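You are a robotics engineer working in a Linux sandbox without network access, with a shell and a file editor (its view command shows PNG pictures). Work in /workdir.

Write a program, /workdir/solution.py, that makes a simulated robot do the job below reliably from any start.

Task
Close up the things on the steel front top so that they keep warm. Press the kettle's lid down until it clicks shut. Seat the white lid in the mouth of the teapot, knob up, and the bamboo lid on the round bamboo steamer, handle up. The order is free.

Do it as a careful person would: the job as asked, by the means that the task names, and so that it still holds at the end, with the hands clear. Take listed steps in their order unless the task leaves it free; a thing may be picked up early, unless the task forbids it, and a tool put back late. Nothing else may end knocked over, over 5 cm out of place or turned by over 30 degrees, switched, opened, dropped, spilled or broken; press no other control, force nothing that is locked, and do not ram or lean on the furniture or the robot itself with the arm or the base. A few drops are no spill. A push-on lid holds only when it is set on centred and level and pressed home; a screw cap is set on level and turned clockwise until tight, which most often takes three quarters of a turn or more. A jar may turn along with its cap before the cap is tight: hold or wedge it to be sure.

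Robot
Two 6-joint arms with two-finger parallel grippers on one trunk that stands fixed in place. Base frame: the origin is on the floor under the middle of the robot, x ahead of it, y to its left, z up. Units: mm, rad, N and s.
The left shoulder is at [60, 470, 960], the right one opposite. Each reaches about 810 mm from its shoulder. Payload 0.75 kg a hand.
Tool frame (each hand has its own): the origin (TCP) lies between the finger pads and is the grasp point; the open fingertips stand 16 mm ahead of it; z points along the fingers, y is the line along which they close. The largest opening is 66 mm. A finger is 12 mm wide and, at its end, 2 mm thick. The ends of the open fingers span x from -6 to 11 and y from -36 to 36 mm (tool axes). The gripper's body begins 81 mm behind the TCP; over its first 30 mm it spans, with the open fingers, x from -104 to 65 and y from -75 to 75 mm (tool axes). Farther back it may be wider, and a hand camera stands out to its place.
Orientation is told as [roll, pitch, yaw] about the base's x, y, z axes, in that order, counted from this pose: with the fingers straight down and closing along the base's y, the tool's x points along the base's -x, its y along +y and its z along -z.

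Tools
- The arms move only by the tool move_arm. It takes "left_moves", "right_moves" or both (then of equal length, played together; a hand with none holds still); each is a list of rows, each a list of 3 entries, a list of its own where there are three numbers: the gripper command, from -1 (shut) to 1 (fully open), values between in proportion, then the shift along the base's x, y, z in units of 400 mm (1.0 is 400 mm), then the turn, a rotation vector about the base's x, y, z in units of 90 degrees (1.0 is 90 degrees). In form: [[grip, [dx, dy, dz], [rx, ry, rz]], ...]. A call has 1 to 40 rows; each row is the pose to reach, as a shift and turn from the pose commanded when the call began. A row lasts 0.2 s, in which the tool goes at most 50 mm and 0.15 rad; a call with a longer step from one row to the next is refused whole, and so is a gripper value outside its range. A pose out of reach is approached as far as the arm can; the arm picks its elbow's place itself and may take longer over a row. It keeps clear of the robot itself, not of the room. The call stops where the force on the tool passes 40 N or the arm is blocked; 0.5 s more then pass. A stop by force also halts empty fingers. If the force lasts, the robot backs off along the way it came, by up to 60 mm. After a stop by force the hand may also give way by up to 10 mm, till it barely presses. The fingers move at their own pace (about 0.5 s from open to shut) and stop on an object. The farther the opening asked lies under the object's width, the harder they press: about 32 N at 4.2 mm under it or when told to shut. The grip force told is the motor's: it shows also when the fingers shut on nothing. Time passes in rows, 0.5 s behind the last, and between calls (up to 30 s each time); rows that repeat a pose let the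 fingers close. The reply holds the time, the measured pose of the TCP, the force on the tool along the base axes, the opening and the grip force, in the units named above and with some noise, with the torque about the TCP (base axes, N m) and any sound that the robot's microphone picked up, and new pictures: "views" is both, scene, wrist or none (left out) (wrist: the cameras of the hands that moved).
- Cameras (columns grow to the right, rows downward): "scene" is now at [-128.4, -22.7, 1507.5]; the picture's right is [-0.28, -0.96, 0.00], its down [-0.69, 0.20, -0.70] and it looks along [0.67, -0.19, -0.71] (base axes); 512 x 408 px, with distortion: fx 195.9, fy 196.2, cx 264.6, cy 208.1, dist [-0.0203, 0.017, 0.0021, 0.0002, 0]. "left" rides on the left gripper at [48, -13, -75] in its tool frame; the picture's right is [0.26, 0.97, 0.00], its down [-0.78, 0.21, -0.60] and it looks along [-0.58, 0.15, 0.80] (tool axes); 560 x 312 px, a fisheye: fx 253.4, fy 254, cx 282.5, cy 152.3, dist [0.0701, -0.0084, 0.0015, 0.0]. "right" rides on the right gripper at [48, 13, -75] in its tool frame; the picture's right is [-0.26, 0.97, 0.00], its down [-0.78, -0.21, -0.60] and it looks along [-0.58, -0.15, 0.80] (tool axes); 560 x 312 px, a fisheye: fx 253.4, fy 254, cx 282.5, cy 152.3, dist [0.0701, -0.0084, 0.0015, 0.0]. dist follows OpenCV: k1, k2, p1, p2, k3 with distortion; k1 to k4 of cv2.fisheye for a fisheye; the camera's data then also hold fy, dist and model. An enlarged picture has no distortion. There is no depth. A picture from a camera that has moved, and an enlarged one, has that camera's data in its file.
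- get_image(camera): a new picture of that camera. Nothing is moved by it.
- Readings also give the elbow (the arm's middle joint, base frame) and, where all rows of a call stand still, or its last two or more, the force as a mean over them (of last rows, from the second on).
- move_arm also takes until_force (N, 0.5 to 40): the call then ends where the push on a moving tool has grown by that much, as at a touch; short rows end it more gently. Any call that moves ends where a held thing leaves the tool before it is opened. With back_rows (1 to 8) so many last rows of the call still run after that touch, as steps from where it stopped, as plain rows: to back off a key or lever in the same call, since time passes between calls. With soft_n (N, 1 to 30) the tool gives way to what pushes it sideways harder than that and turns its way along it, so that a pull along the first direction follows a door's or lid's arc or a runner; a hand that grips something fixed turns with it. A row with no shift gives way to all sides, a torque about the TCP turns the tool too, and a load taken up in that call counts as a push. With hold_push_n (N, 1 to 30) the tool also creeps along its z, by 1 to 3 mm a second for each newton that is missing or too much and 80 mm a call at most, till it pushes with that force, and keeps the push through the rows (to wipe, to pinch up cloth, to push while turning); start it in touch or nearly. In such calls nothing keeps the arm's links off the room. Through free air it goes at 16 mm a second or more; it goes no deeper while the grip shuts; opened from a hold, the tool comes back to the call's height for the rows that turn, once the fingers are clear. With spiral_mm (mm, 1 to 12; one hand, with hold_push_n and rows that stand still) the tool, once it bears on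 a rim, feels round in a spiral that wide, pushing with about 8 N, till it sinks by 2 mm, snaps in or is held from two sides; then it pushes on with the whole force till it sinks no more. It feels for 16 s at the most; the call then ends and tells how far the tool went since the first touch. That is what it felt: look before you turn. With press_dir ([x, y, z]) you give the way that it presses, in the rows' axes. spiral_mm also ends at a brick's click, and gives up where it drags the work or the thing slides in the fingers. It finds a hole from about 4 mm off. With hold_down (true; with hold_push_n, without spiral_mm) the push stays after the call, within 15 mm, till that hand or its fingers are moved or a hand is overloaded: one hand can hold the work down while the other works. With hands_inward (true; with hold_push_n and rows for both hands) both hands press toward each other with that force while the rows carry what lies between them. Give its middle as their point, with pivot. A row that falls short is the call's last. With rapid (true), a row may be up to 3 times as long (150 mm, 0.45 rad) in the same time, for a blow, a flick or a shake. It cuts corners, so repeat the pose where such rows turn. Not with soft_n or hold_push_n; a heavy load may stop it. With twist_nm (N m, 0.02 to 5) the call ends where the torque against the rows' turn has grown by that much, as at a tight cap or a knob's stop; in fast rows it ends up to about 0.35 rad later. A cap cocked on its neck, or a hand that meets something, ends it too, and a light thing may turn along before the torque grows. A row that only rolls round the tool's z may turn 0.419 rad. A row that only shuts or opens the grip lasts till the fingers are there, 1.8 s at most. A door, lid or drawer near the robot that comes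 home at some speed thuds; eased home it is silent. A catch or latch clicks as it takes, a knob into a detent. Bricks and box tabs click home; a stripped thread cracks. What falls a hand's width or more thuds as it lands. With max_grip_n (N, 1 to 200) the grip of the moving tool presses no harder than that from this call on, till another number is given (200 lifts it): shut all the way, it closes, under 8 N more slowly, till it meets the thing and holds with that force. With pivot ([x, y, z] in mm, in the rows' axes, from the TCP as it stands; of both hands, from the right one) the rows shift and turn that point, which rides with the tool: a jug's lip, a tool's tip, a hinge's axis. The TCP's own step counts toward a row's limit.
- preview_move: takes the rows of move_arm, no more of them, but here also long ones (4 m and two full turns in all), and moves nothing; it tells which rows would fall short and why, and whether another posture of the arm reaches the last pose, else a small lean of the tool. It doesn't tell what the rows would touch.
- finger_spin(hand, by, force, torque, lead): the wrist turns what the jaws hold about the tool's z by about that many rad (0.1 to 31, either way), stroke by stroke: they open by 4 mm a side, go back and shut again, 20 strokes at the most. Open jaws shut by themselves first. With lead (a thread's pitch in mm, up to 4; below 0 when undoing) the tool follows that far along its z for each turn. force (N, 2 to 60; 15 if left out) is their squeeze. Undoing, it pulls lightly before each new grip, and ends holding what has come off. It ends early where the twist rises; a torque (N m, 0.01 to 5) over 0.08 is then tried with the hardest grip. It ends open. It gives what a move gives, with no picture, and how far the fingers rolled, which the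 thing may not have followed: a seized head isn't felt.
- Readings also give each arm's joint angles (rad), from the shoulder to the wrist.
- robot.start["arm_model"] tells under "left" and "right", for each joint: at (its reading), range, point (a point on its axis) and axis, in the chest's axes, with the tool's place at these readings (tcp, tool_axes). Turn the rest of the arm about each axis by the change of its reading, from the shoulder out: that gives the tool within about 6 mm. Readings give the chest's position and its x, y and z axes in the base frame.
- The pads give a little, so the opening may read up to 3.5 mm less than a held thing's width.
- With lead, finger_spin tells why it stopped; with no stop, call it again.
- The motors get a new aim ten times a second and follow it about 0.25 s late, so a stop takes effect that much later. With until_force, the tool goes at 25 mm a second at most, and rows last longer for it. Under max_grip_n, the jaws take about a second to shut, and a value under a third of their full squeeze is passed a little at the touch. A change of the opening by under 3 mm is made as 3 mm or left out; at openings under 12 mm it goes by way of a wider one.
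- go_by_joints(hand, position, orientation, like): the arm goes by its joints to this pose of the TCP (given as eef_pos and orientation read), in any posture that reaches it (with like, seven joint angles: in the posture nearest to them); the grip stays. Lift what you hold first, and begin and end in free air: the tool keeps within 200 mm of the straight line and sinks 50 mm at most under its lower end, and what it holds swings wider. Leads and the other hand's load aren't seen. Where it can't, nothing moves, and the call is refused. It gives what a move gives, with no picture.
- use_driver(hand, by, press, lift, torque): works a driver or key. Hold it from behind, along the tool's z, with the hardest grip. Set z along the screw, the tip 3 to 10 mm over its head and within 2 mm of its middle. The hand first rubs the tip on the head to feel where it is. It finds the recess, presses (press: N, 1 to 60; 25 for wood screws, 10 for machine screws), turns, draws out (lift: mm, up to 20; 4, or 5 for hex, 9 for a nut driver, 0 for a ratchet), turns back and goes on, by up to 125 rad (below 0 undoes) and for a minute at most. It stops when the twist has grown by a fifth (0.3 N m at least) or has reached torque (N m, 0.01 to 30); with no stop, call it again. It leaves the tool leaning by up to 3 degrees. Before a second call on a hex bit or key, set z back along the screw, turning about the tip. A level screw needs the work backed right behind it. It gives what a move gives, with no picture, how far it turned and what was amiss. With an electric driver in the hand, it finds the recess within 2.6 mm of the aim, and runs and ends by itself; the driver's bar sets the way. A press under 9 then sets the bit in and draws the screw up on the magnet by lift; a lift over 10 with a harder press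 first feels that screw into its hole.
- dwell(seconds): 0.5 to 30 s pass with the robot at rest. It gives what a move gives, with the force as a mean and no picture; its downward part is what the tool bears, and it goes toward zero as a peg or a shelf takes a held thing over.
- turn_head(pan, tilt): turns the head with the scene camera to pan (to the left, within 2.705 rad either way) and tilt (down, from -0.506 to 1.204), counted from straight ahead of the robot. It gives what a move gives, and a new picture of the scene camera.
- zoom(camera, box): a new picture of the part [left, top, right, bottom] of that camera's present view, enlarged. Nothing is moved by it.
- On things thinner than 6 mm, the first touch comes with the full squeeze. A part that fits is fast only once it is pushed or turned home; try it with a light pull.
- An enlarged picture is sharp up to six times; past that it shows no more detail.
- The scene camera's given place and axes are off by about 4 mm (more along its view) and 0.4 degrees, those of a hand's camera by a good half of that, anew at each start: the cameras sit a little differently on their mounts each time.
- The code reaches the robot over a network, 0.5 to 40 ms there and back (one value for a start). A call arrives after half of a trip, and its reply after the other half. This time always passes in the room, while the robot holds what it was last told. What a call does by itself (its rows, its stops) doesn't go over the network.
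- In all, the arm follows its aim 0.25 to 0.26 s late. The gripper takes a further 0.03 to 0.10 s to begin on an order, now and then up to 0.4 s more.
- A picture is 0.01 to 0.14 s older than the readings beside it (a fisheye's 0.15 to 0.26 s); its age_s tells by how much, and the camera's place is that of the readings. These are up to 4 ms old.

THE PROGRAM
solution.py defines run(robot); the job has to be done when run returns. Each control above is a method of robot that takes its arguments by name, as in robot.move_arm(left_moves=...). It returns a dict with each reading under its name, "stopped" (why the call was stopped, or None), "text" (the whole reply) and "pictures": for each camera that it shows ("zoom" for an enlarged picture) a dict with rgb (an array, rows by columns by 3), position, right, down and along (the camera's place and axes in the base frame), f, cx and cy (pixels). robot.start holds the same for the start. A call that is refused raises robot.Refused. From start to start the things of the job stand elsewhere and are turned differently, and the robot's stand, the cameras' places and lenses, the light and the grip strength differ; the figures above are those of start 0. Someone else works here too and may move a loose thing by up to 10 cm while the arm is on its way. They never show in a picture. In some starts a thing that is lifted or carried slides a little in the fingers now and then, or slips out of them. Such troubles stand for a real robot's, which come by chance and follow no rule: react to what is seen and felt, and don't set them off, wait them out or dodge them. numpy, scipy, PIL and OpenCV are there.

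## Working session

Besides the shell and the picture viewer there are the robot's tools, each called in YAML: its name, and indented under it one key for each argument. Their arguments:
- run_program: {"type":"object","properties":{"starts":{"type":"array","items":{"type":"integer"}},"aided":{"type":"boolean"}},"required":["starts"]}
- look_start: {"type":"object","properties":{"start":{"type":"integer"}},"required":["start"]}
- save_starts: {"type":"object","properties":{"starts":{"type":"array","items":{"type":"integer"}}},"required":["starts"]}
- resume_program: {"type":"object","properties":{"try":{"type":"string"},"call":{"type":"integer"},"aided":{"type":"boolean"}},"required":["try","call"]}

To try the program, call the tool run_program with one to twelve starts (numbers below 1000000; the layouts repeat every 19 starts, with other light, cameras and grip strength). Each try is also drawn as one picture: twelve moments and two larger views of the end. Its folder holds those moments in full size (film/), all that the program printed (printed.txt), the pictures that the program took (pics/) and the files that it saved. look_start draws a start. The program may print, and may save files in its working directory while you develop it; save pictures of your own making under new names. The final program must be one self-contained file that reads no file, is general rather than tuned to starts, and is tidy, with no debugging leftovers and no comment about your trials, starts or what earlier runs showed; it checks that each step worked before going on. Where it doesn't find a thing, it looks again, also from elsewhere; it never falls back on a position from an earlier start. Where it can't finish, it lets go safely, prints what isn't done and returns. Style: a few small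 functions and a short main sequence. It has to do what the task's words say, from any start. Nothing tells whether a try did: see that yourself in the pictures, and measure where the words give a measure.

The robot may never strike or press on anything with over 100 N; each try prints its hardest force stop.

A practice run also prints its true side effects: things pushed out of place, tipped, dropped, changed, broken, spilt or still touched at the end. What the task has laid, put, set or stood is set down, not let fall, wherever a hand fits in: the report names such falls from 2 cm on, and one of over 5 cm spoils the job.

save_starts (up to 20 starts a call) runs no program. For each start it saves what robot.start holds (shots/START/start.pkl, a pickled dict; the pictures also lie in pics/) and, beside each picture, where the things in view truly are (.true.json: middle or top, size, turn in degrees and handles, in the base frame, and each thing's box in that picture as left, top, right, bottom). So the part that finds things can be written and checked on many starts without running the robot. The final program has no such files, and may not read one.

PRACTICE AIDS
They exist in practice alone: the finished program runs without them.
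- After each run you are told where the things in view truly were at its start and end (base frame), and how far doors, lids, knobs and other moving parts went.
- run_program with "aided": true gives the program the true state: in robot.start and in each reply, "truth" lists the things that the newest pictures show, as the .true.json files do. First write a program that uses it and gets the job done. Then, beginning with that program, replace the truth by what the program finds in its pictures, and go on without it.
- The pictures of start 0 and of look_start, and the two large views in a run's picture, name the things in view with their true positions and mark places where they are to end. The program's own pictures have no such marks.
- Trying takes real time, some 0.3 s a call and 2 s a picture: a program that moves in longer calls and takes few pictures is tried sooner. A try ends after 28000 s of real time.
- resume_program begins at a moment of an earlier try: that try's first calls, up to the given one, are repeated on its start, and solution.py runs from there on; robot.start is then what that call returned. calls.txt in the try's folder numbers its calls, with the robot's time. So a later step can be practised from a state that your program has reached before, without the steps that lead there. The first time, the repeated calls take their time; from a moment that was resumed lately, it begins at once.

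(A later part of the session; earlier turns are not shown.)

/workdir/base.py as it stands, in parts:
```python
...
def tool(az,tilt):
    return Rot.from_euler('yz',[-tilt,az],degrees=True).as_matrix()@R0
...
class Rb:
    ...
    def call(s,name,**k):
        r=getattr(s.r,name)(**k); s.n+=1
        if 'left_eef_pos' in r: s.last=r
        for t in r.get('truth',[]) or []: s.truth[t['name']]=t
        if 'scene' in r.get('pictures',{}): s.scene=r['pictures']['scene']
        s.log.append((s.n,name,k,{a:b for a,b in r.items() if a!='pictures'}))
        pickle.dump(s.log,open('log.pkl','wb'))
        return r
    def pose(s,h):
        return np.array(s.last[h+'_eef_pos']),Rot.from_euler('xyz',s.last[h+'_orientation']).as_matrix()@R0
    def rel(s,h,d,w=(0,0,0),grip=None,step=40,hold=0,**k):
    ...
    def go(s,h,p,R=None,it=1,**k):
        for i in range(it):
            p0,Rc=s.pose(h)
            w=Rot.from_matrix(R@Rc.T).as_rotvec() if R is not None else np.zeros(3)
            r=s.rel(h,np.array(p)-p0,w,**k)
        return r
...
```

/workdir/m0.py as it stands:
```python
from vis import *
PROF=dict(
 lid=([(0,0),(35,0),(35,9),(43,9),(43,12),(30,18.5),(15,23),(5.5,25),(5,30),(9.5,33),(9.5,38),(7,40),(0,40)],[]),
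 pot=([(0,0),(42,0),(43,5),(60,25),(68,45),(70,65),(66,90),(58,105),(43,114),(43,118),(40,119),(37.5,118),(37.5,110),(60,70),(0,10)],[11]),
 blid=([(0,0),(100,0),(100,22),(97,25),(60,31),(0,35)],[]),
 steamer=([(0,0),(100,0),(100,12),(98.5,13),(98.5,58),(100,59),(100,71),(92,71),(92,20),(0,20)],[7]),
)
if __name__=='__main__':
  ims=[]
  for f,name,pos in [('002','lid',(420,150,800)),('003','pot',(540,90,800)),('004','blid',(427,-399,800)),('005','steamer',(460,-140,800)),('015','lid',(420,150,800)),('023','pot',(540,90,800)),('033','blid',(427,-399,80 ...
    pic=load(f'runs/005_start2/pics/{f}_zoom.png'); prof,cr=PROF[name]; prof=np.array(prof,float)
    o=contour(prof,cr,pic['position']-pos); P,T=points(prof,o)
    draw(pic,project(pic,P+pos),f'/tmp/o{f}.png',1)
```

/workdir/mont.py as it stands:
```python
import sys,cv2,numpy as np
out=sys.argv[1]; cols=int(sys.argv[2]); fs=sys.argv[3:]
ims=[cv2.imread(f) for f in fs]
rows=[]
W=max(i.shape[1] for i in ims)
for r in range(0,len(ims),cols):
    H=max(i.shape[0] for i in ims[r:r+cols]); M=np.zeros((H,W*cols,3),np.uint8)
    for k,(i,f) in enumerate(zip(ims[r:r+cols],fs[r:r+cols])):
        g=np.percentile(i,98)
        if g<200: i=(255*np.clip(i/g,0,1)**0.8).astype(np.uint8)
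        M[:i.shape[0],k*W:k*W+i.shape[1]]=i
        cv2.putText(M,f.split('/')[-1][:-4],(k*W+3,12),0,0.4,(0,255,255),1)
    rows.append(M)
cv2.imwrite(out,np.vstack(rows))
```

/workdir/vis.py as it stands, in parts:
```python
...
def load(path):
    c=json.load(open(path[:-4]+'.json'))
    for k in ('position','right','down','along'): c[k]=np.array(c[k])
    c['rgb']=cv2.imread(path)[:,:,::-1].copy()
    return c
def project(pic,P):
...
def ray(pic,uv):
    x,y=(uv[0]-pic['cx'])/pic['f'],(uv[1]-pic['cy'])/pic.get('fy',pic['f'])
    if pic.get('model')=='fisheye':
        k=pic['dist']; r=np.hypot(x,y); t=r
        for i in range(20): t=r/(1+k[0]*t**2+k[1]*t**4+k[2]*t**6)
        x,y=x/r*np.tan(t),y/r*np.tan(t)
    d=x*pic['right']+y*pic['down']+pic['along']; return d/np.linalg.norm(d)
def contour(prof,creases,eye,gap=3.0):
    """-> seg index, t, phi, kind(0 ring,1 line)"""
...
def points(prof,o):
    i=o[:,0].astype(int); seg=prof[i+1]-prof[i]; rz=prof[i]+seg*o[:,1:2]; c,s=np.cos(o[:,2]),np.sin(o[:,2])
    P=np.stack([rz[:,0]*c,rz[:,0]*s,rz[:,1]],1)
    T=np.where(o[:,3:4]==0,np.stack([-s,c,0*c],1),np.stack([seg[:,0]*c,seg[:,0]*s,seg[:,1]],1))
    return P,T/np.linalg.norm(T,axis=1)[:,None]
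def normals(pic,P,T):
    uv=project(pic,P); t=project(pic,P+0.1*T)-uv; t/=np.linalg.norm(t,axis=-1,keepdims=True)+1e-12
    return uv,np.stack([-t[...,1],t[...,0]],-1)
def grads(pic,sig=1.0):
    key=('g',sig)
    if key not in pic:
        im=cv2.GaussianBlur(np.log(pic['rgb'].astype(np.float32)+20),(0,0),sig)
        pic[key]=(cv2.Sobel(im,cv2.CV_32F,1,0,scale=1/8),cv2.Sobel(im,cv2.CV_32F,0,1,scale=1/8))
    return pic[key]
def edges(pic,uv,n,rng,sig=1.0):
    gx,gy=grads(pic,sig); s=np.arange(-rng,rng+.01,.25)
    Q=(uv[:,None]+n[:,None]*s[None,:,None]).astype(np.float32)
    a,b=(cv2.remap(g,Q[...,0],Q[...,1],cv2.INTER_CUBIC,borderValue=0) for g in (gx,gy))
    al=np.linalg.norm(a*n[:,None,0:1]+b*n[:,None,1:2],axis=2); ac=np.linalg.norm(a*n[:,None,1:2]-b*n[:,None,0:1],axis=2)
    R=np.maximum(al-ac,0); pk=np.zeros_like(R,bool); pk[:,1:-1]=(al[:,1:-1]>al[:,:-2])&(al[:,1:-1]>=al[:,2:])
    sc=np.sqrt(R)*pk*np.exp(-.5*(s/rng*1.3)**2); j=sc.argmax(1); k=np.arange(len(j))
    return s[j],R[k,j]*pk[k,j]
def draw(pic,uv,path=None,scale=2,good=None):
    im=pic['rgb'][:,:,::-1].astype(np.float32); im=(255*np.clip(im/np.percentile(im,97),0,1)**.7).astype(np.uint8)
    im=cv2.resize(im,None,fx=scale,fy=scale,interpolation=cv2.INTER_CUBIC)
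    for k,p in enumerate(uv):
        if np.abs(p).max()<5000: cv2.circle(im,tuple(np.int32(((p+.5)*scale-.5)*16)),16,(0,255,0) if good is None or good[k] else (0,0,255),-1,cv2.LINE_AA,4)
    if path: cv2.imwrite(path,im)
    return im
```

View /workdir/m.png

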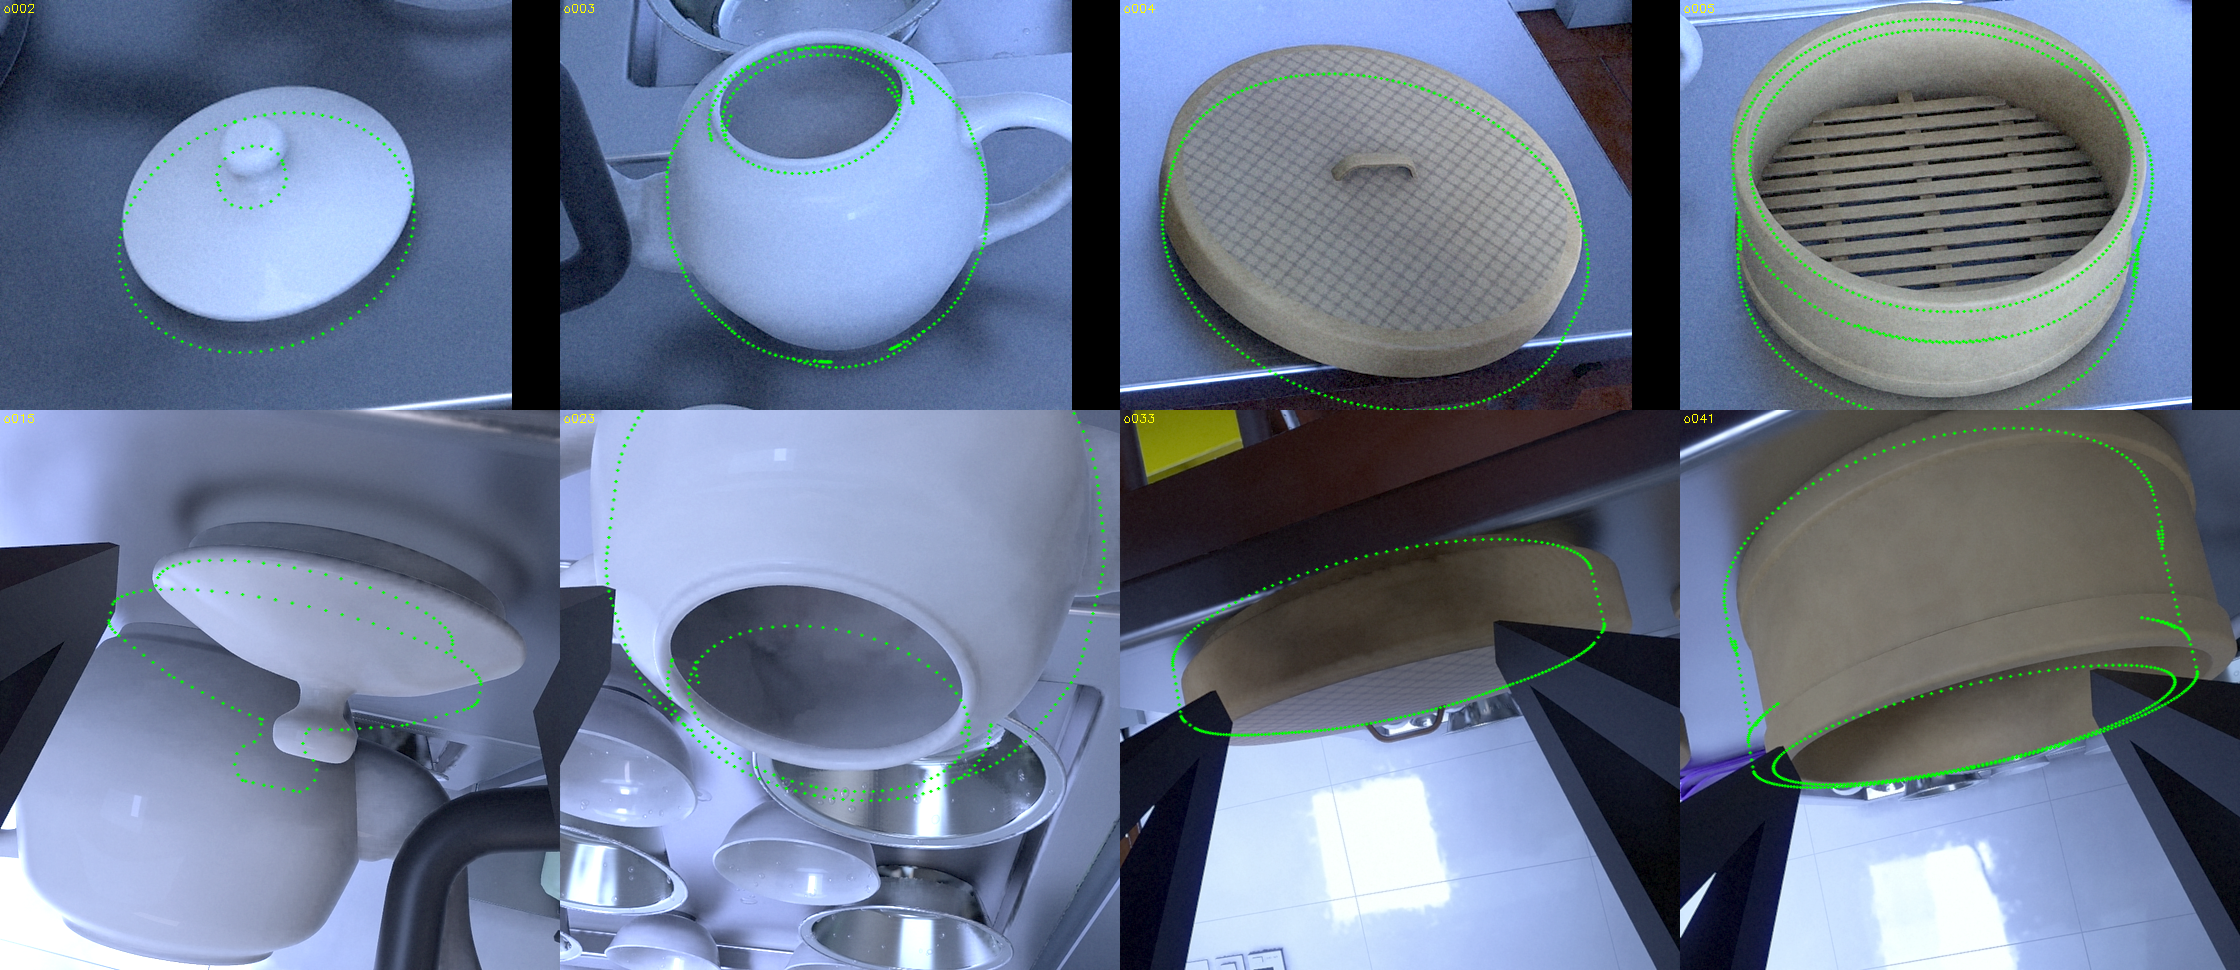

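```bash
cd /workdir; cat >> vis.py <<'E'
def moved(pic,x):
    R=Rot.from_rotvec(np.radians(x[3:6])).as_matrix()
    q=dict(pic); q['position']=pic['position']+x[:3]
    for k in('right','down','along'): q[k]=R@pic[k]
    return q
def inside(pic,uv,m=3):
    h,w=pic['rgb'].shape[:2]
    return (uv[...,0]>m)&(uv[...,0]<w-1-m)&(uv[...,1]>m)&(uv[...,1]<h-1-m)
def coarse(pic,P,T,span,step,sig):
    gx,gy=grads(pic,sig); h,w=gx.shape[:2]
    g=np.arange(-span,span+.01,step); best=(-1,None)
    for a in g:
        for b in g:
            x=np.r_[0,0,0,a*pic['right']+b*pic['down']]
            uv,n=normals(moved(pic,x),P,T); ok=inside(pic,uv); i=np.int32(uv[ok]+.5); n=n[ok]
            A,B=gx[i[:,1],i[:,0]],gy[i[:,1],i[:,0]]
            al=np.linalg.norm(A*n[:,:1]+B*n[:,1:],axis=1); ac=np.linalg.norm(A*n[:,1:]-B*n[:,:1],axis=1)
            s=np.tanh(np.maximum(al-2*ac,0)/(0.04/sig)).sum()
            if s>best[0]: best=(s,x)
    return best[1]
def campose(pic,objs,sigma,span=5,x=None):
    def model(x):
        L=[]
        for (prof,cr),pos in objs:
            prof=np.array(prof,float); P,T=points(prof,contour(prof,cr,pic['position']+x[:3]-pos,2.0)); L.append((P+pos,T))
        return np.vstack([l[0] for l in L]),np.vstack([l[1] for l in L])
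    f=pic['f']/500
    if x is None: x=coarse(pic,*model(np.zeros(6)),span,span/16,max(1.5,pic['f']*np.radians(span/16)*.8))
    for rng in (10,8,6,6,4,4,3,2,2):
        P,T=model(x); uv,n=normals(moved(pic,x),P,T); ok=inside(pic,uv); P,uv,n=P[ok],uv[ok],n[ok]
        s,R=edges(pic,uv,n,rng,1.2 if rng<5 else 2); w0=np.tanh(R/0.01)
        J=np.stack([((project(moved(pic,x+1e-3*e),P)-uv)*n).sum(1)/1e-3 for e in np.eye(6)],1)
        d=np.zeros(6)
        for k in range(5):
            w=w0/(1+((s-J@d)/(rng/4))**2)
            d=np.linalg.solve(J.T*w@J+np.diag(4/sigma**2),J.T*w@s-4*x/sigma**2)
        x=x+d
    return x,uv,(np.abs(s-J@d)<1)&(w0>.5)
E
cat > m1.py <<'E'
from vis import *
from m0 import PROF
import sys
A='runs/005_start2/pics/'; B='runs/003_start3/pics/'; C='runs/004_start3/pics/'
V=dict(
lid=[(A+'002_zoom',(420,150)),(A+'015_zoom',(420,150)),(B+'002_zoom',(437,65)),(C+'047_left',(437,65)),(A+'018_zoom',(420,150))],
pot=[(A+'003_zoom',(540,90)),(A+'023_zoom',(540,90)),(B+'003_zoom',(590,90)),(A+'018_zoom',(540,90)),(A+'015_zoom',(540,90))],
blid=[(A+'004_zoom',(427,-399)),(A+'033_zoom',(427,-399)),(B+'004_zoom',(541,-428)),(B+'006_zoom',(541,-428)),(C+'032_zoom',(541,-428))],
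steamer=[(A+'005_zoom',(460,-140)),(A+'041_zoom',(460,-140)),(B+'005_zoom',(509,-163))])
PROF=dict(
 lid=([(0,0),(35,0),(35,8),(42,8),(43,9.5),(42,12),(30,18.5),(15,23),(6.5,25),(5,27),(5,30),(9,33),(9.5,36),(8.5,39),(6,40),(0,40)],[]),
 pot=([(0,0),(42,0),(43,5),(60,25),(68,45),(70,65),(66,90),(58,105),(43,114),(43,118),(40,119),(37.5,118),(37.5,110),(60,70),(0,10)],[11]),
 blid=([(0,0),(90,0),(90,4),(100,4),(100,23),(97,26),(60,32),(0,35)],[]),
 steamer=([(0,0),(100,0),(100,12),(98.5,13),(98.5,58),(100,59),(100,70),(99,71),(92,71),(92,20),(0,20)],[8]),
)
name=sys.argv[1]; prof,cr=PROF[name]; prof0=np.array(prof,float); prof=prof0.copy()
pics=[load(f+'.png') for f,_ in V[name]]; pos=[np.r_[p,800.] for _,p in V[name]]
sig=[np.array([4,4,4,.5,.5,.5]) if p['position'][2]>1400 else np.array([6,6,6,3,3,3.]) for p in pics]
X=[campose(p,[((prof,cr),q)],s,1.2 if p['position'][2]>1400 else 5)[0] for p,q,s in zip(pics,pos,sig)]
m=len(prof); ps=np.ones((m,2))*2.; ps[prof0[:,0]==0,0]=.001; ps[prof0[:,1]==0,1]=.01; ps[prof0[:,1]==prof0[:,1].max(),1]=(.2 if name!='blid' else 2); ps[prof0[:,0]==prof0[:,0].max(),0]=.1
ps=ps.ravel()
for rng in (8,8,6,6,5,5,4,4,3,3,2,2,2):
    N=2*m+6*len(pics); H=np.zeros((N,N)); g=np.zeros(N); show=[]
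    for k,(p,q,x) in enumerate(zip(pics,pos,X)):
        c=moved(p,x); o=contour(prof,cr,c['position']-q,1.5); P,T=points(prof,o); uv,n=normals(c,P+q,T); ok=inside(p,uv); o,P,uv,n=o[ok],P[ok],uv[ok],n[ok]
        s,R=edges(p,uv,n,rng,1.2); w=np.tanh(R/.01)/(1+(s/(rng/3))**2)
        J=np.zeros((len(s),N))
        for j,e in enumerate(np.eye(2*m)): J[:,j]=((project(c,points(prof+1e-3*e.reshape(m,2),o)[0]+q)-uv)*n).sum(1)/1e-3
        for j,e in enumerate(np.eye(6)): J[:,2*m+6*k+j]=((project(moved(p,x+1e-3*e),P+q)-uv)*n).sum(1)/1e-3
        H+=J.T*w@J; g+=J.T*w@s; show.append((uv,(np.abs(s)<1)&(R>.005)))
    S=np.r_[ps,np.concatenate(sig)]; cur=np.r_[(prof-prof0).ravel(),np.concatenate(X)]
    d=np.linalg.solve(H+np.diag(4/S**2),g-4*cur/S**2); prof=prof+d[:2*m].reshape(m,2); X=[x+d[2*m+6*k:2*m+6*k+6] for k,x in enumerate(X)]
print([tuple(map(float,np.round(v,1))) for v in prof]); print(np.array(X))
for k,(p,(uv,gd)) in enumerate(zip(pics,show)): draw(p,uv,f'/tmp/f_{name}{k}.png',1,gd)
E
rm -f /tmp/f_*; for n in lid pot blid steamer; do python3 m1.py $n; done; python3 mont.py m.png 4 /tmp/f_*.png
```

```text
[(0.0, 0.0), (37.1, 0.0), (35.0, 8.0), (42.0, 7.3), (43.0, 8.2), (42.8, 10.1), (27.6, 17.8), (15.0, 21.3), (6.8, 23.2), (4.9, 26.3), (5.2, 29.0), (9.5, 33.5), (9.3, 35.8), (7.8, 38.8), (6.9, 40.0), (0.0, 40.0)]
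[[-2.71 -0.03  2.25 -0.08  0.53  0.11]
 [ 0.32 -2.44  3.85 -1.38 -1.38 -1.65]
 [ 0.91 -0.39 -0.83 -0.14 -0.01 -0.08]
 [-4.43 -0.55  2.69 -0.28 -0.81 -0.45]
 [ 3.79 -2.51  0.26 -0.15 -1.55 -1.16]]
[(0.0, 0.0), (42.8, 0.0), (47.5, 5.5), (59.5, 25.2), (68.5, 46.0), (70.1, 68.8), (64.8, 90.2), (58.9, 104.4), (43.0, 115.0), (41.4, 118.4), (40.2, 118.8), (38.7, 117.0), (39.9, 111.8), (60.0, 70.0), (0.0, 10.0)]
[[-1.92  0.7   2.29 -0.24  0.48  0.18]
 [ 1.93  0.2   3.62  1.13 -1.07  0.47]
 [ 2.48 -0.34 -0.88 -0.06 -0.03 -0.13]
 [ 1.85 -1.5   0.07 -0.06 -2.11 -1.06]
 [ 1.35 -1.55  5.9  -0.5  -1.46 -1.35]]
[(0.0, 0.0), (91.8, -0.0), (90.0, 4.0), (100.0, 4.1), (100.0, 25.2), (96.3, 26.9), (59.9, 31.4), (0.0, 35.0)]
[[-3.95  2.04  0.99 -0.05  0.67 -0.11]
 [ 6.35 -1.93 -5.33  1.73 -0.49 -1.53]
 [ 2.54 -2.49 -1.47  0.12  0.17 -0.16]
 [ 3.61  1.54 -7.16  1.12 -0.44  1.45]
 [ 2.32 -2.36 -0.96  0.13  0.17 -0.16]]
[(0.0, 0.0), (99.9, 0.0), (100.0, 12.0), (99.7, 13.4), (98.2, 55.3), (100.0, 58.3), (100.0, 69.0), (95.0, 70.8), (92.4, 70.9), (92.0, 20.0), (0.0, 20.0)]
[[-2.69  1.22  6.34 -0.19  0.82  0.1 ]
 [ 0.01 -1.66  1.47  0.86  0.16 -1.65]
 [ 2.38 -1.24  4.58 -0.01  0.32 -0.11]]
```

View /workdir/m.png

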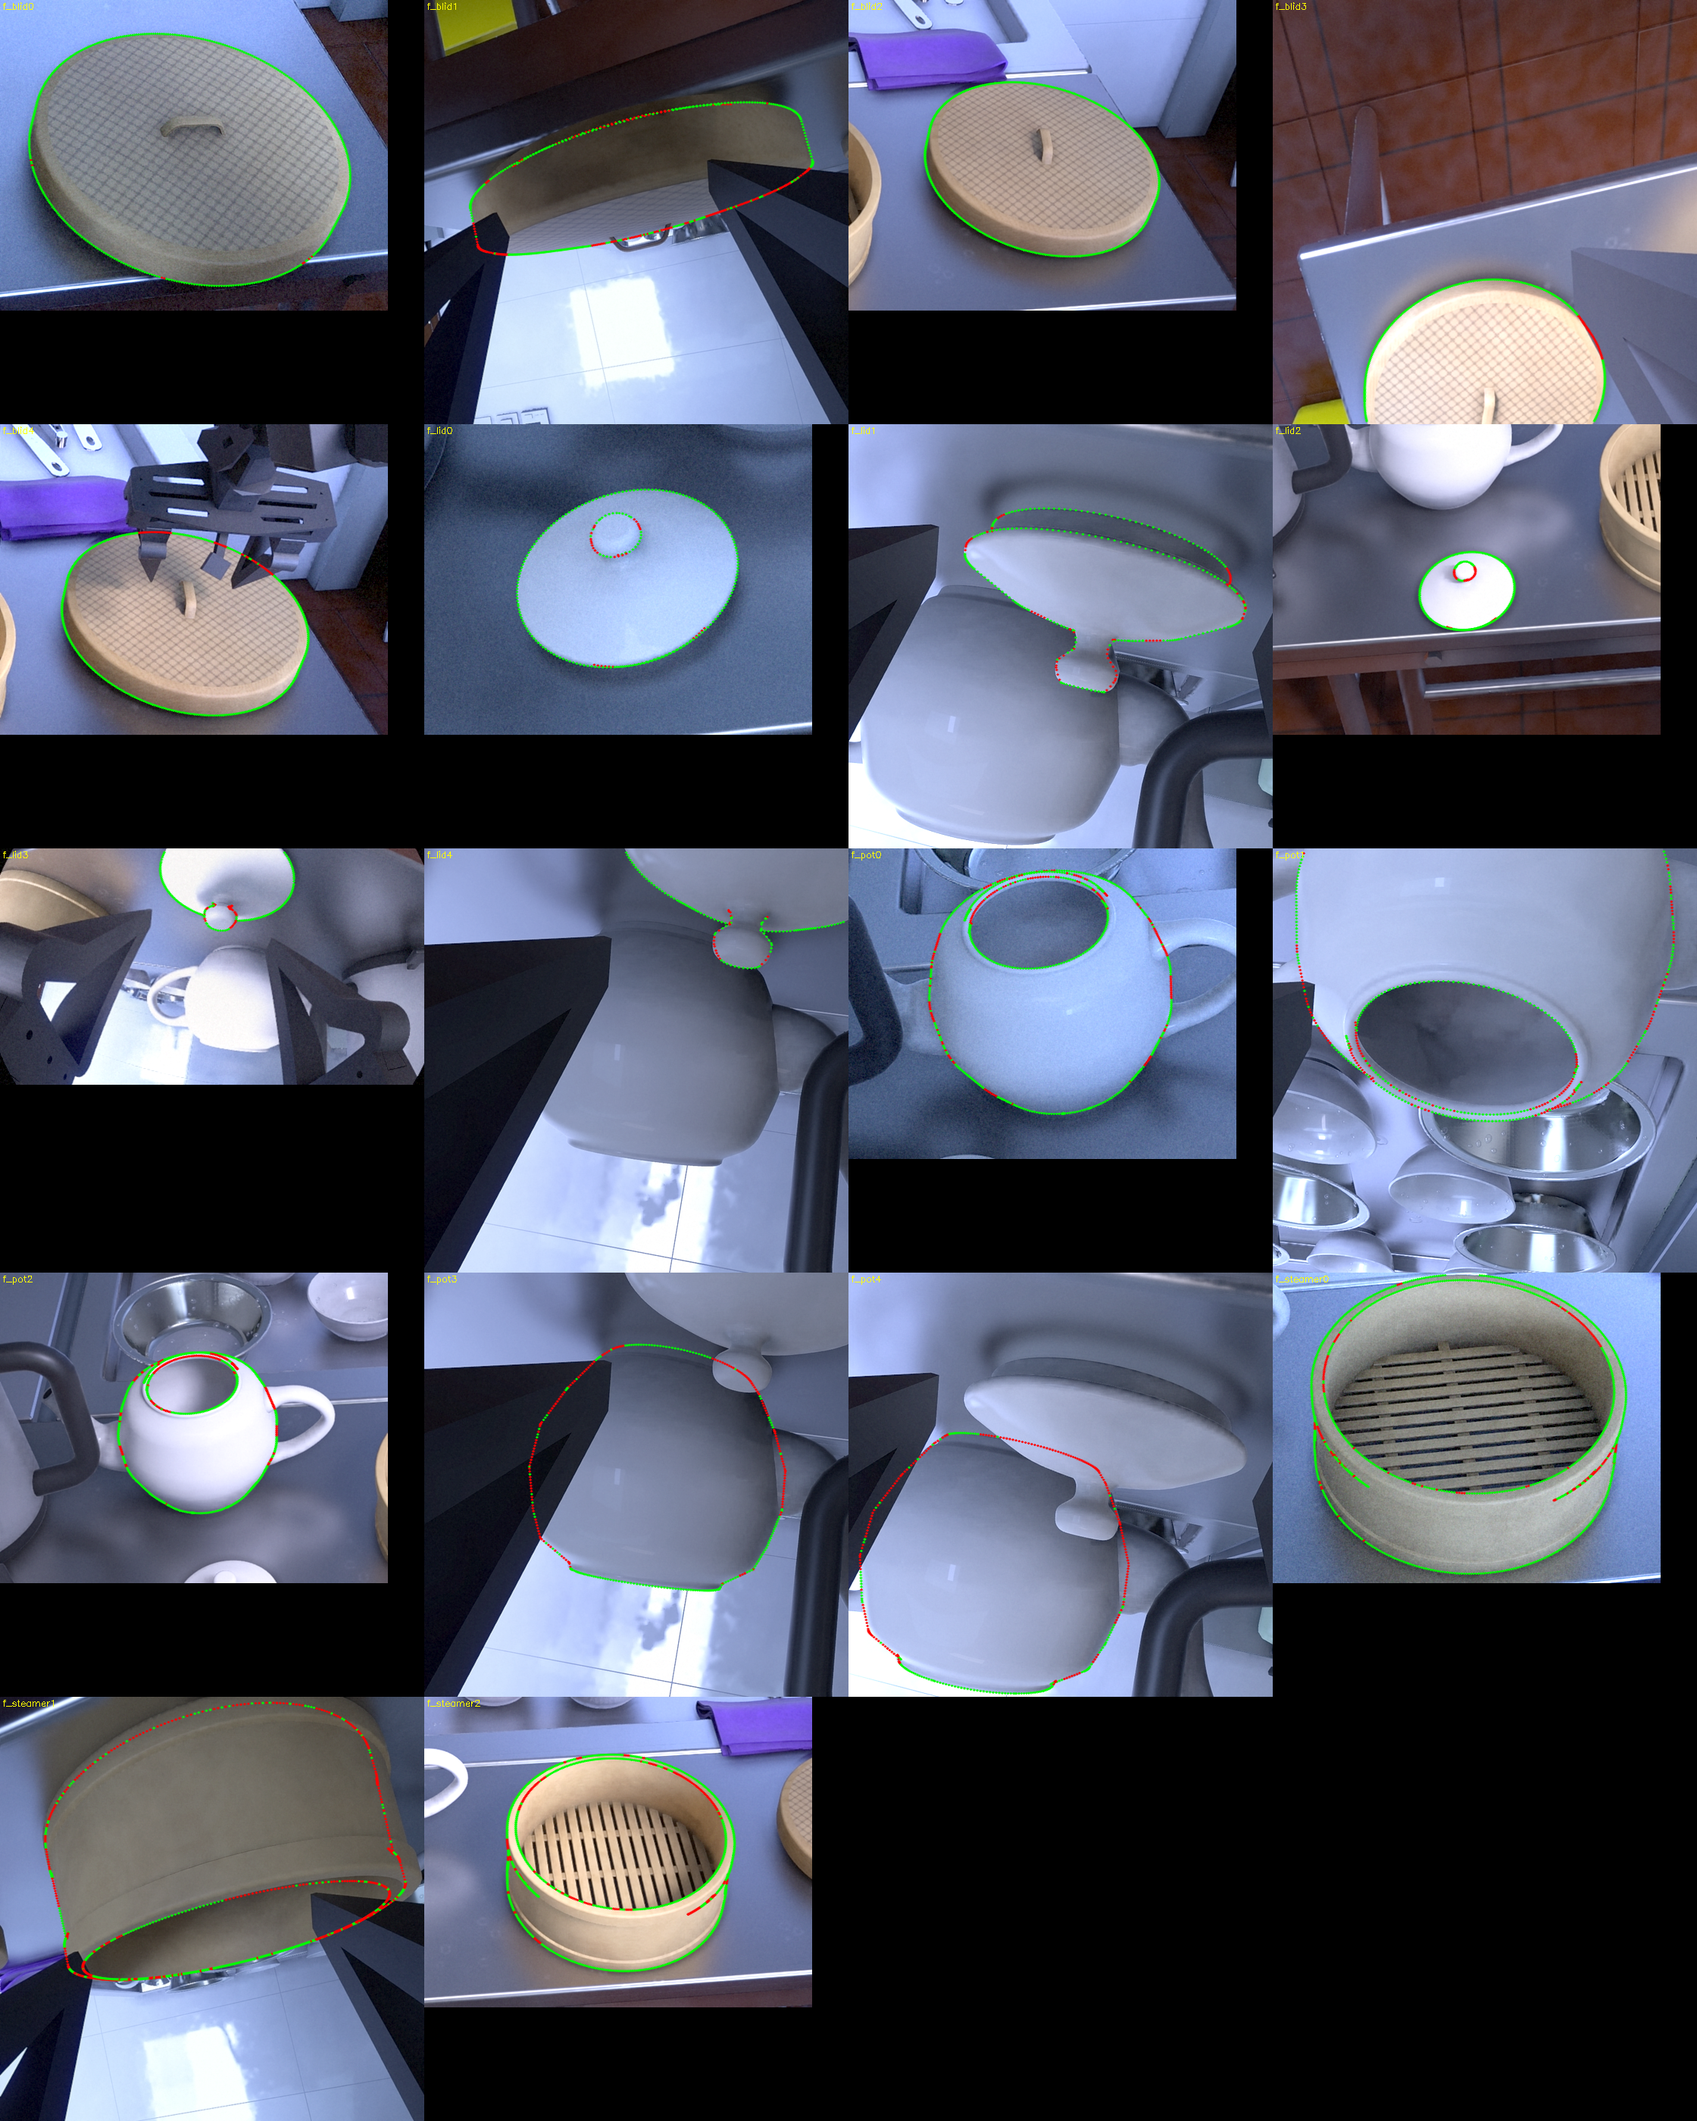

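```bash
cd /workdir; cat > e3.py <<'E'
def run(robot):
    b=Rb(robot); h='left'
    import builtins
    out=[]
    def step(d,**k):
        p0,R=b.pose(h); b.rel(h,d,**k); p,R1=b.pose(h)
        cmd[:]+=d
        out.append(f"{np.array(d,float)} {k} moved {p-p0} err {p-cmd} rot {np.degrees(Rot.from_matrix(R1@R.T).as_rotvec())} F {b.last[h+'_contact_force']}")
    def dwell(s):
        p0,R=b.pose(h); b.call('dwell',seconds=s); p,R1=b.pose(h); out.append(f"dwell {s} moved {p-p0} err {p-cmd} F {b.last[h+'_contact_force']}")
    b.go(h,[250,300,1200],tool(-15,20))
    b.go(h,[400,60,1150],tool(-15,35))
    b.go(h,[520,60,1020],tool(-15,35)); cmd=np.array([520,60,1020.])
    dwell(.5);dwell(1);dwell(2)
    for ax in range(3):
        e=np.eye(3)[ax]
        for s in (2,2,2,2,-2,-2,-2,-2,-2,-2,4,4,-1,-1,-1,-1): step(e*s)
        dwell(1)
    step([0,0,30]);dwell(1);step([0,0,-30]);dwell(1);step([0,0,30],step=5);dwell(1);step([0,0,-30],step=5);dwell(1)
    for k in range(3): step([0,0,0])
    open('out.txt','w').write('\n'.join(out))
E
cat base.py e3.py > solution.py; python3 - <<'E'
from vis import *
c=dict(position=np.array([48,13,-75.]),right=np.array([-.2588,.9659,0]),down=np.array([-.7766,-.2081,-.5946]),along=np.array([-.5743,-.1539,.8041]),f=253.4,fy=254,cx=282.5,cy=152.3,dist=[0.0701,-0.0084,0.0015,0],model='fisheye')
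p=load('runs/004_start3/pics/026_right.png'); print({k:v for k,v in p.items() if k!='rgb'})
for k in ('f','fy','cx','cy','dist'): c[k]=p[k]
for uv,y in (((194,119),-33),((205,137),-33),((363,77),33),((365,100),33),((275,98),0)):
    d=ray(c,uv); print(uv,c['position']+d*(y-13)/d[1], c['position']+d*(91)/d[2])
for s in range(19):
    st=pickle.load(open(f'shots/{s}/start.pkl','rb'))
    for h in ('left','right'):
        p=st['pictures'][h]; R=Rot.from_euler('xyz',st[h+'_orientation']).as_matrix()@np.diag([-1.,1,-1])
        if h=='left' and s<6: print(s,h,R.T@(p['position']-st[h+'_eef_pos']),R.T@p['along'],p['f'],p['cx'],p['cy'],p['rgb'].shape,p['model'],st['pictures']['scene']['rgb'].shape,st['pictures']['scene']['dist'])
E
```

```text
{'position': array([ 480. , -402.4,  977.6]), 'right': array([0.48, 0.87, 0.07]), 'down': array([ 0.53, -0.35,  0.77]), 'along': array([ 0.7 , -0.34, -0.63]), 'f': 253.4, 'cx': 282.5, 'cy': 152.3, 'fy': 254.0, 'dist': [0.0701, -0.0084, 0.0015, 0.0], 'model': 'fisheye', 'age_s': 0.213}
(194, 119) [ 11.78 -33.    10.56] [  9.47 -35.93  16.  ]
(205, 137) [  1.92 -33.    12.07] [ -0.16 -35.08  16.  ]
(363, 77) [12.26 33.    9.53] [ 9.53 34.53 16.  ]
(365, 100) [ 2.56 33.   10.43] [-0.41 34.3  16.  ]
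(275, 98) [10.41  0.   13.  ] [ 9.13 -0.44 16.  ]
0 left [ 48.54 -12.94 -73.97] [-0.58  0.15  0.8 ] 253.4 282.5 152.3 (312, 560, 3) fisheye (408, 512, 3) [-0.02  0.02  0.    0.    0.  ]
1 left [ 48.92 -11.94 -74.24] [-0.58  0.15  0.8 ] 253.4 282.5 152.3 (312, 560, 3) fisheye (408, 512, 3) [-0.02  0.02  0.    0.    0.  ]
2 left [ 47.94 -13.36 -73.94] [-0.58  0.15  0.8 ] 253.4 282.5 152.3 (312, 560, 3) fisheye (408, 512, 3) [-0.02  0.02  0.    0.    0.  ]
3 left [ 46.55 -13.11 -73.82] [-0.58  0.15  0.8 ] 253.4 282.5 152.3 (312, 560, 3) fisheye (408, 512, 3) [-0.02  0.02  0.    0.    0.  ]
4 left [ 46.45 -12.82 -74.2 ] [-0.58  0.15  0.8 ] 253.4 282.5 152.3 (312, 560, 3) fisheye (408, 512, 3) [-0.02  0.02  0.    0.    0.  ]
5 left [ 48.2  -13.91 -73.1 ] [-0.58  0.15  0.8 ] 253.4 282.5 152.3 (312, 560, 3) fisheye (408, 512, 3) [-0.02  0.02  0.    0.    0.  ]
```

run_program:
  starts: [3]
  aided: true

```text
start 3: the program ran to its end; ended at 64 s after 68 calls; force stops 0; side effects: none; picture: runs/006_start3/film.png
truly, at the start (base frame, mm): kettle lid middle [561.0, 257.0, 1056.0], turned to 81.8 degrees (shut 0.0, open 82.0); teapot lid middle [437.0, 65.0, 820.0], turned -113.0 degrees; teapot middle [590.0, 94.0, 859.0], turned -90.0 degrees; steamer lid middle [541.0, -428.0, 826.0], turned 166.0 degrees; bamboo steamer middle [509.0, -163.0, 836.0], turned 0.0 degrees
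truly, at the end (base frame, mm): kettle lid middle [561.0, 257.0, 1056.0], turned to 81.8 degrees (shut 0.0, open 82.0); teapot lid middle [437.0, 65.0, 820.0], turned -113.0 degrees; teapot middle [590.0, 94.0, 859.0], turned -90.0 degrees; steamer lid middle [541.0, -428.0, 826.0], turned 166.0 degrees; bamboo steamer middle [509.0, -163.0, 836.0], turned 0.0 degrees; kettle middle [560.0, 279.0, 898.0], turned -90.0 degrees; kettle switch middle [463.0, 255.0, 822.0], turned to 0.0 degrees (shut 0.0, open 14.0); steel basin middle [814.0, 111.0, 795.0], turned 3.0 degrees; white rice bowl middle [847.0, -76.0, 795.0], turned 51.0 degrees
truly, parts that move: kettle lid turns from 0 (shut) to 82 (open) degrees: 81.8 at the start, 81.8 to 81.8 on the way, 81.8 at the end; kettle switch turns from 0 (shut) to 14 (open) degrees: 0 at the start, 0 to 0 on the way, 0 at the end
rn about the tool's z of: [3.665, -2.269]"]
50 left d [-0. -0. -2.] -> [520.8, 60.5, 1006.2] [  0.29 -34.49 -15.18] F [9.5, -11.4, 5.7] w 65.9 0.0 None ["left joints allow a turn about the tool's z of: [3.665, -2.269]"]
51 left d [0. 0. 4.] -> [520.2, 61.2, 1005.7] [  0.52 -34.32 -15.18] F [-9.1, 10.8, -7.5] w 65.9 0.0 None ["left joints allow a turn about the tool's z of: [3.665, -2.269]"]
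52 left d [0. 0. 4.] -> [520.3, 61.2, 1010.7] [  0.57 -34.32 -15.3 ] F [-10.3, 11.9, -7.5] w 65.9 0.1 None ["left joints allow a turn about the tool's z of: [3.665, -2.269]"]
53 left d [-0. -0. -1.] -> [520.3, 61.2, 1011.1] [  0.57 -34.32 -15.3 ] F [2.0, -2.6, 1.5] w 65.9 0.0 None ["left joints allow a turn about the tool's z of: [3.665, -2.269]"]
54 left d [-0. -0. -1.] -> [520.4, 61.1, 1011.1] [  0.52 -34.32 -15.3 ] F [-1.7, 0.8, 0.7] w 65.9 0.0 None ["left joints allow a turn about the tool's z of: [3.665, -2.269]"]
55 left d [-0. -0. -1.] -> [520.7, 60.8, 1011.4] [  0.52 -34.43 -15.3 ] F [2.0, -2.7, 2.6] w 65.9 0.0 None ["left joints allow a turn about the tool's z of: [3.665, -2.269]"]
56 left d [-0. -0. -1.] -> [520.9, 60.1, 1011.0] [  0.29 -34.61 -15.24] F [10.3, -9.3, 5.3] w 65.9 0.0 None ["left joints allow a turn about the tool's z of: [3.665, -2.269]"]
58 left d [ 0.  0. 30.] -> [519.5, 61.9, 1033.8] [  0.57 -34.32 -15.3 ] F [-9.5, 11.2, -7.2] w 65.9 0.0 None ["left joints allow a turn about the tool's z of: [3.665, -2.443]"]
60 left d [  0.   0. -30.] -> [519.6, 60.6, 1008.8] [  0.52 -34.21 -15.3 ] F [11.7, -12.7, 5.2] w 65.9 0.1 None ["left joints allow a turn about the tool's z of: [3.665, -2.269]"]
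62 left d [ 0.  0. 30.] -> [519.1, 60.3, 1042.0] [  0.29 -34.72 -15.24] F [-15.3, 16.7, -7.7] w 65.9 0.2 None ["left joints allow a turn about the tool's z of: [3.665, -2.443]"]
64 left d [  0.   0. -30.] -> [519.5, 59.5, 1010.3] [  0.4  -34.38 -15.47] F [9.4, -11.1, 5.2] w 65.9 0.0 None ["left joints allow a turn about the tool's z of: [3.665, -2.269]"]
66 left d [0. 0. 0.] -> [519.7, 59.7, 1009.6] [  0.52 -34.26 -15.53] F [8.7, -9.8, 4.5] w 65.9 0.1 None ["left joints allow a turn about the tool's z of: [3.665, -2.269]"]
67 left d [0. 0. 0.] -> [519.6, 59.8, 1009.5] [  0.52 -34.26 -15.53] F [7.3, -8.8, 4.2] w 65.9 0.1 None ["left joints allow a turn about the tool's z of: [3.665, -2.269]"]
68 left d [0. 0. 0.] -> [519.6, 59.9, 1009.4] [  0.52 -34.26 -15.53] F [7.7, -8.0, 3.5] w 65.9 0.0 None ["left joints allow a turn about the tool's z of: [3.665, -2.269]"]
```

```bash
cd /workdir; cat runs/006_start3/out.txt | sed 's/  */ /g'
```

```text
dwell 0.5 moved [ 0.6 -0.3 -0.5] err [-1.6 -1.3 -5.8] F [-15.6, 16.7, -4.8]
dwell 1 moved [ 0.3 -0.1 0.2] err [-1.3 -1.4 -5.6] F [-14.2, 13.9, -4.2]
dwell 2 moved [ 0.4 -0.3 0.5] err [-0.9 -1.7 -5.1] F [-10.8, 10.9, -3.1]
[2. 0. 0.] {} moved [ 2.6 -0.1 1.3] err [-0.3 -1.8 -3.8] rot [-0.14 -0.14 -0.18] F [-17.5, 18.4, -6.9]
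[2. 0. 0.] {} moved [ 1.6 0. -0.8] err [-0.7 -1.8 -4.6] rot [0.01 0.06 0.06] F [-17.6, 19.0, -6.8]
[2. 0. 0.] {} moved [1.6 0.9 0. ] err [-1.1 -0.9 -4.6] rot [0. 0. 0.] F [-18.1, 18.4, -6.9]
[2. 0. 0.] {} moved [1.5 0.8 0.3] err [-1.6 -0.1 -4.3] rot [0. 0. 0.] F [-17.9, 19.4, -6.7]
[-2. -0. -0.] {} moved [0.1 0. 0. ] err [ 0.5 -0.1 -4.3] rot [0. 0. 0.] F [-3.3, 4.6, -1.1]
[-2. -0. -0.] {} moved [-1.4 0.4 -3.3] err [ 1.1 0.3 -7.6] rot [ 0.24 0.35 -0.02] F [9.4, -9.9, 5.6]
[-2. -0. -0.] {} moved [-1.6 -0.7 -2.3] err [ 1.5 -0.4 -9.9] rot [0.24 0.17 0.02] F [9.7, -10.4, 6.0]
[-2. -0. -0.] {} moved [-1.5 -0.2 -3.2] err [ 2. -0.6 -13.1] rot [ 0.18 0.13 -0.02] F [12.1, -14.0, 5.5]
[-2. -0. -0.] {} moved [-2.6 -0.5 -3.3] err [ 1.4 -1.1 -16.4] rot [0.27 0.28 0.07] F [14.1, -15.8, 5.2]
[-2. -0. -0.] {} moved [-1.5 0.1 -4.5] err [ 1.9 -1. -20.9] rot [0.24 0.17 0.01] F [18.1, -19.3, 4.3]
[4. 0. 0.] {} moved [0.4 0.5 0. ] err [ -1.7 -0.5 -20.9] rot [0.06 0.04 0.03] F [-2.3, 1.8, -6.1]
[4. 0. 0.] {} moved [4.4 0. 9.8] err [ -1.3 -0.5 -11.1] rot [-0.67 -0.65 -0.15] F [-12.6, 13.6, -7.8]
[-1. -0. -0.] {} moved [0.2 0. 0.4] err [ -0.1 -0.5 -10.7] rot [-0.09 0.03 -0.06] F [-7.5, 8.4, -4.4]
[-1. -0. -0.] {} moved [0. 0. 0.] err [ 0.9 -0.5 -10.7] rot [0. 0. 0.] F [9.9, -10.7, 3.8]
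[-1. -0. -0.] {} moved [-1. 0.2 -2.1] err [ 0.9 -0.3 -12.8] rot [0.23 0.12 0.13] F [13.0, -12.7, 5.9]
[-1. -0. -0.] {} moved [-0.9 0.1 -1.9] err [ 1. -0.2 -14.7] rot [ 0.11 0.21 -0.03] F [14.9, -15.7, 4.6]
dwell 1 moved [-0.2 0.1 -0.1] err [ 0.8 -0.1 -14.8] F [11.5, -14.2, 3.0]
[0. 2. 0.] {} moved [-0.3 0.1 -2.5] err [ 0.5 -2. -17.3] rot [ 0.14 0.14 -0.05] F [14.4, -17.5, 4.9]
[0. 2. 0.] {} moved [-0.5 0.9 -3.4] err [ 0. -3.1 -20.7] rot [ 0.2 0.18 -0.13] F [16.2, -18.2, 4.4]
[0. 2. 0.] {} moved [ 0.5 2.3 -4.3] err [ 0.5 -2.8 -25. ] rot [0.26 0.22 0.01] F [18.7, -21.3, 3.9]
[0. 2. 0.] {} moved [-0.3 1.7 0.4] err [ 0.2 -3.1 -24.6] rot [ 0. -0. 0.11] F [18.7, -21.3, 2.6]
[-0. -2. -0.] {} moved [0. 0. 0.7] err [ 0.2 -1.1 -23.9] rot [0. 0. 0.] F [-2.8, 4.0, -7.9]
[-0. -2. -0.] {} moved [0.3 0. 1.6] err [ 0.5 0.9 -22.3] rot [-0.15 -0.19 0.05] F [-4.3, 5.5, -7.0]
[-0. -2. -0.] {} moved [ 0.3 -1. 3.2] err [ 0.8 1.9 -19.1] rot [-0.18 -0.13 0.02] F [-6.3, 6.3, -7.6]
[-0. -2. -0.] {} moved [-1.2 -2.4 3.8] err [ -0.4 1.5 -15.3] rot [-0.15 -0.2 -0.06] F [-8.1, 9.9, -7.5]
[-0. -2. -0.] {} moved [ 0. -1.6 4.5] err [ -0.4 1.9 -10.8] rot [-0.34 -0.32 0.01] F [-11.9, 12.8, -6.7]
[-0. -2. -0.] {} moved [ 0. -1.2 2.9] err [-0.4 2.7 -7.9] rot [-0.23 -0.12 -0.01] F [-13.5, 15.4, -6.6]
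[0. 4. 0.] {} moved [ 0.2 0.5 -1.2] err [-0.2 -0.8 -9.1] rot [ 0.09 -0.02 0.06] F [9.1, -10.7, 5.4]
[0. 4. 0.] {} moved [ 0.8 2.8 -7.8] err [ 0.6 -2. -16.9] rot [ 0.37 0.43 -0.07] F [13.9, -16.0, 5.4]
[-0. -1. -0.] {} moved [-0.3 0.7 -1.3] err [ 0.3 -0.3 -18.2] rot [0.14 0.14 0.01] F [10.6, -10.7, 1.6]
[-0. -1. -0.] {} moved [0. 0. 0.1] err [ 0.3 0.7 -18.1] rot [-0.03 -0.11 -0. ] F [3.5, -2.9, -1.7]
[-0. -1. -0.] {} moved [ 0.3 -0.2 1.8] err [ 0.6 1.5 -16.3] rot [-0.11 -0.03 0.05] F [-8.2, 9.6, -7.0]
[-0. -1. -0.] {} moved [-0.6 -1.1 1.5] err [ 0. 1.4 -14.8] rot [-0.03 -0.11 0. ] F [-9.5, 11.5, -6.9]
dwell 1 moved [ 0.1 -0.2 0.8] err [ 0.1 1.2 -14. ] F [-6.8, 9.5, -5.8]
[0. 0. 2.] {} moved [0.3 0.2 1.8] err [ 0.4 1.4 -14.2] rot [0. 0. 0.11] F [-10.1, 12.0, -7.2]
[0. 0. 2.] {} moved [ 0.3 -0.2 3.2] err [ 0.7 1.2 -13. ] rot [-0.03 -0.11 0.11] F [-10.0, 11.6, -7.5]
[0. 0. 2.] {} moved [-0.3 0.1 1.9] err [ 0.4 1.3 -13.1] rot [0. 0. 0.] F [-6.5, 7.8, -5.0]
[0. 0. 2.] {} moved [ 0.6 -0.7 5.7] err [ 1. 0.6 -9.4] rot [-0.21 -0.24 0.07] F [-13.0, 13.9, -7.0]
[-0. -0. -2.] {} moved [ 0.3 -0.4 0.3] err [ 1.3 0.2 -7.1] rot [-0.12 -0.09 -0.07] F [5.9, -5.6, 4.4]
[-0. -0. -2.] {} moved [ 0.3 -0.5 -0.6] err [ 1.6 -0.3 -5.7] rot [-0.12 -0.09 -0.07] F [7.2, -8.8, 6.4]
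[-0. -0. -2.] {} moved [-0.4 -0.1 -2.6] err [ 1.2 -0.4 -6.3] rot [-0.05 0.01 -0.15] F [7.8, -8.3, 6.2]
[-0. -0. -2.] {} moved [ 0.1 0.1 -1.8] err [ 1.3 -0.3 -6.1] rot [ 0.03 0.11 -0. ] F [7.2, -8.0, 5.9]
[-0. -0. -2.] {} moved [-0.3 0. -4.1] err [ 1. -0.3 -8.2] rot [0.17 0.07 0.04] F [8.2, -10.2, 6.4]
[-0. -0. -2.] {} moved [-0.2 0.8 -3.6] err [ 0.8 0.5 -9.8] rot [0.03 0.11 0.11] F [9.5, -11.4, 5.7]
[0. 0. 4.] {} moved [-0.6 0.7 -0.5] err [ 0.2 1.2 -14.3] rot [0.23 0.12 0.13] F [-9.1, 10.8, -7.5]
[0. 0. 4.] {} moved [0.1 0. 5. ] err [ 0.3 1.2 -13.3] rot [ 0.05 -0.01 -0.08] F [-10.3, 11.9, -7.5]
[-0. -0. -1.] {} moved [0. 0. 0.4] err [ 0.3 1.2 -11.9] rot [0. 0. 0.] F [2.0, -2.6, 1.5]
[-0. -0. -1.] {} moved [ 0.1 -0.1 0. ] err [ 0.4 1.1 -10.9] rot [-0.05 0.01 -0.03] F [-1.7, 0.8, 0.7]
[-0. -0. -1.] {} moved [ 0.3 -0.3 0.3] err [ 0.7 0.8 -9.6] rot [-0.03 -0.11 0. ] F [2.0, -2.7, 2.6]
[-0. -0. -1.] {} moved [ 0.2 -0.7 -0.4] err [ 0.9 0.1 -9. ] rot [-0.23 -0.12 -0.07] F [10.3, -9.3, 5.3]
dwell 1 moved [-0.2 0. -0.3] err [ 0.7 0.1 -9.3] F [7.6, -8.5, 5.5]
[ 0. 0. 30.] {} moved [-1.2 1.8 23.1] err [ -0.5 1.9 -16.2] rot [0.3 0.21 0.1 ] F [-9.5, 11.2, -7.2]
dwell 1 moved [-0.1 -0.3 1.6] err [ -0.6 1.6 -14.6] F [-8.1, 8.7, -7.1]
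[ 0. 0. -30.] {} moved [ 0.2 -1. -26.6] err [ -0.4 0.6 -11.2] rot [-0.06 0.14 -0.18] F [11.7, -12.7, 5.2]
dwell 1 moved [-0.1 -0.1 -1.2] err [ -0.5 0.5 -12.4] F [11.1, -11.9, 5.5]
[ 0. 0. 30.] {'step': 5} moved [-0.4 -0.2 34.4] err [-0.9 0.3 -8. ] rot [-0.32 -0.45 -0.07] F [-15.3, 16.7, -7.7]
dwell 1 moved [0.1 0. 0.5] err [-0.8 0.3 -7.5] F [-13.9, 14.7, -7.5]
[ 0. 0. -30.] {'step': 5} moved [ 0.3 -0.8 -32.2] err [-0.5 -0.5 -9.7] rot [ 0.29 0.34 -0.21] F [9.4, -11.1, 5.2]
dwell 1 moved [ 0. 0.2 -0.5] err [ -0.5 -0.3 -10.2] F [9.4, -10.2, 6.4]
[0. 0. 0.] {} moved [ 0.2 0. -0.2] err [ -0.3 -0.3 -10.4] rot [ 0.03 0.11 -0.06] F [8.7, -9.8, 4.5]
[0. 0. 0.] {} moved [-0.1 0.1 -0.1] err [ -0.4 -0.2 -10.5] rot [0. 0. 0.] F [7.3, -8.8, 4.2]
[0. 0. 0.] {} moved [ 0. 0.1 -0.1] err [ -0.4 -0.1 -10.6] rot [0. 0. 0.] F [7.7, -8.0, 3.5]
```

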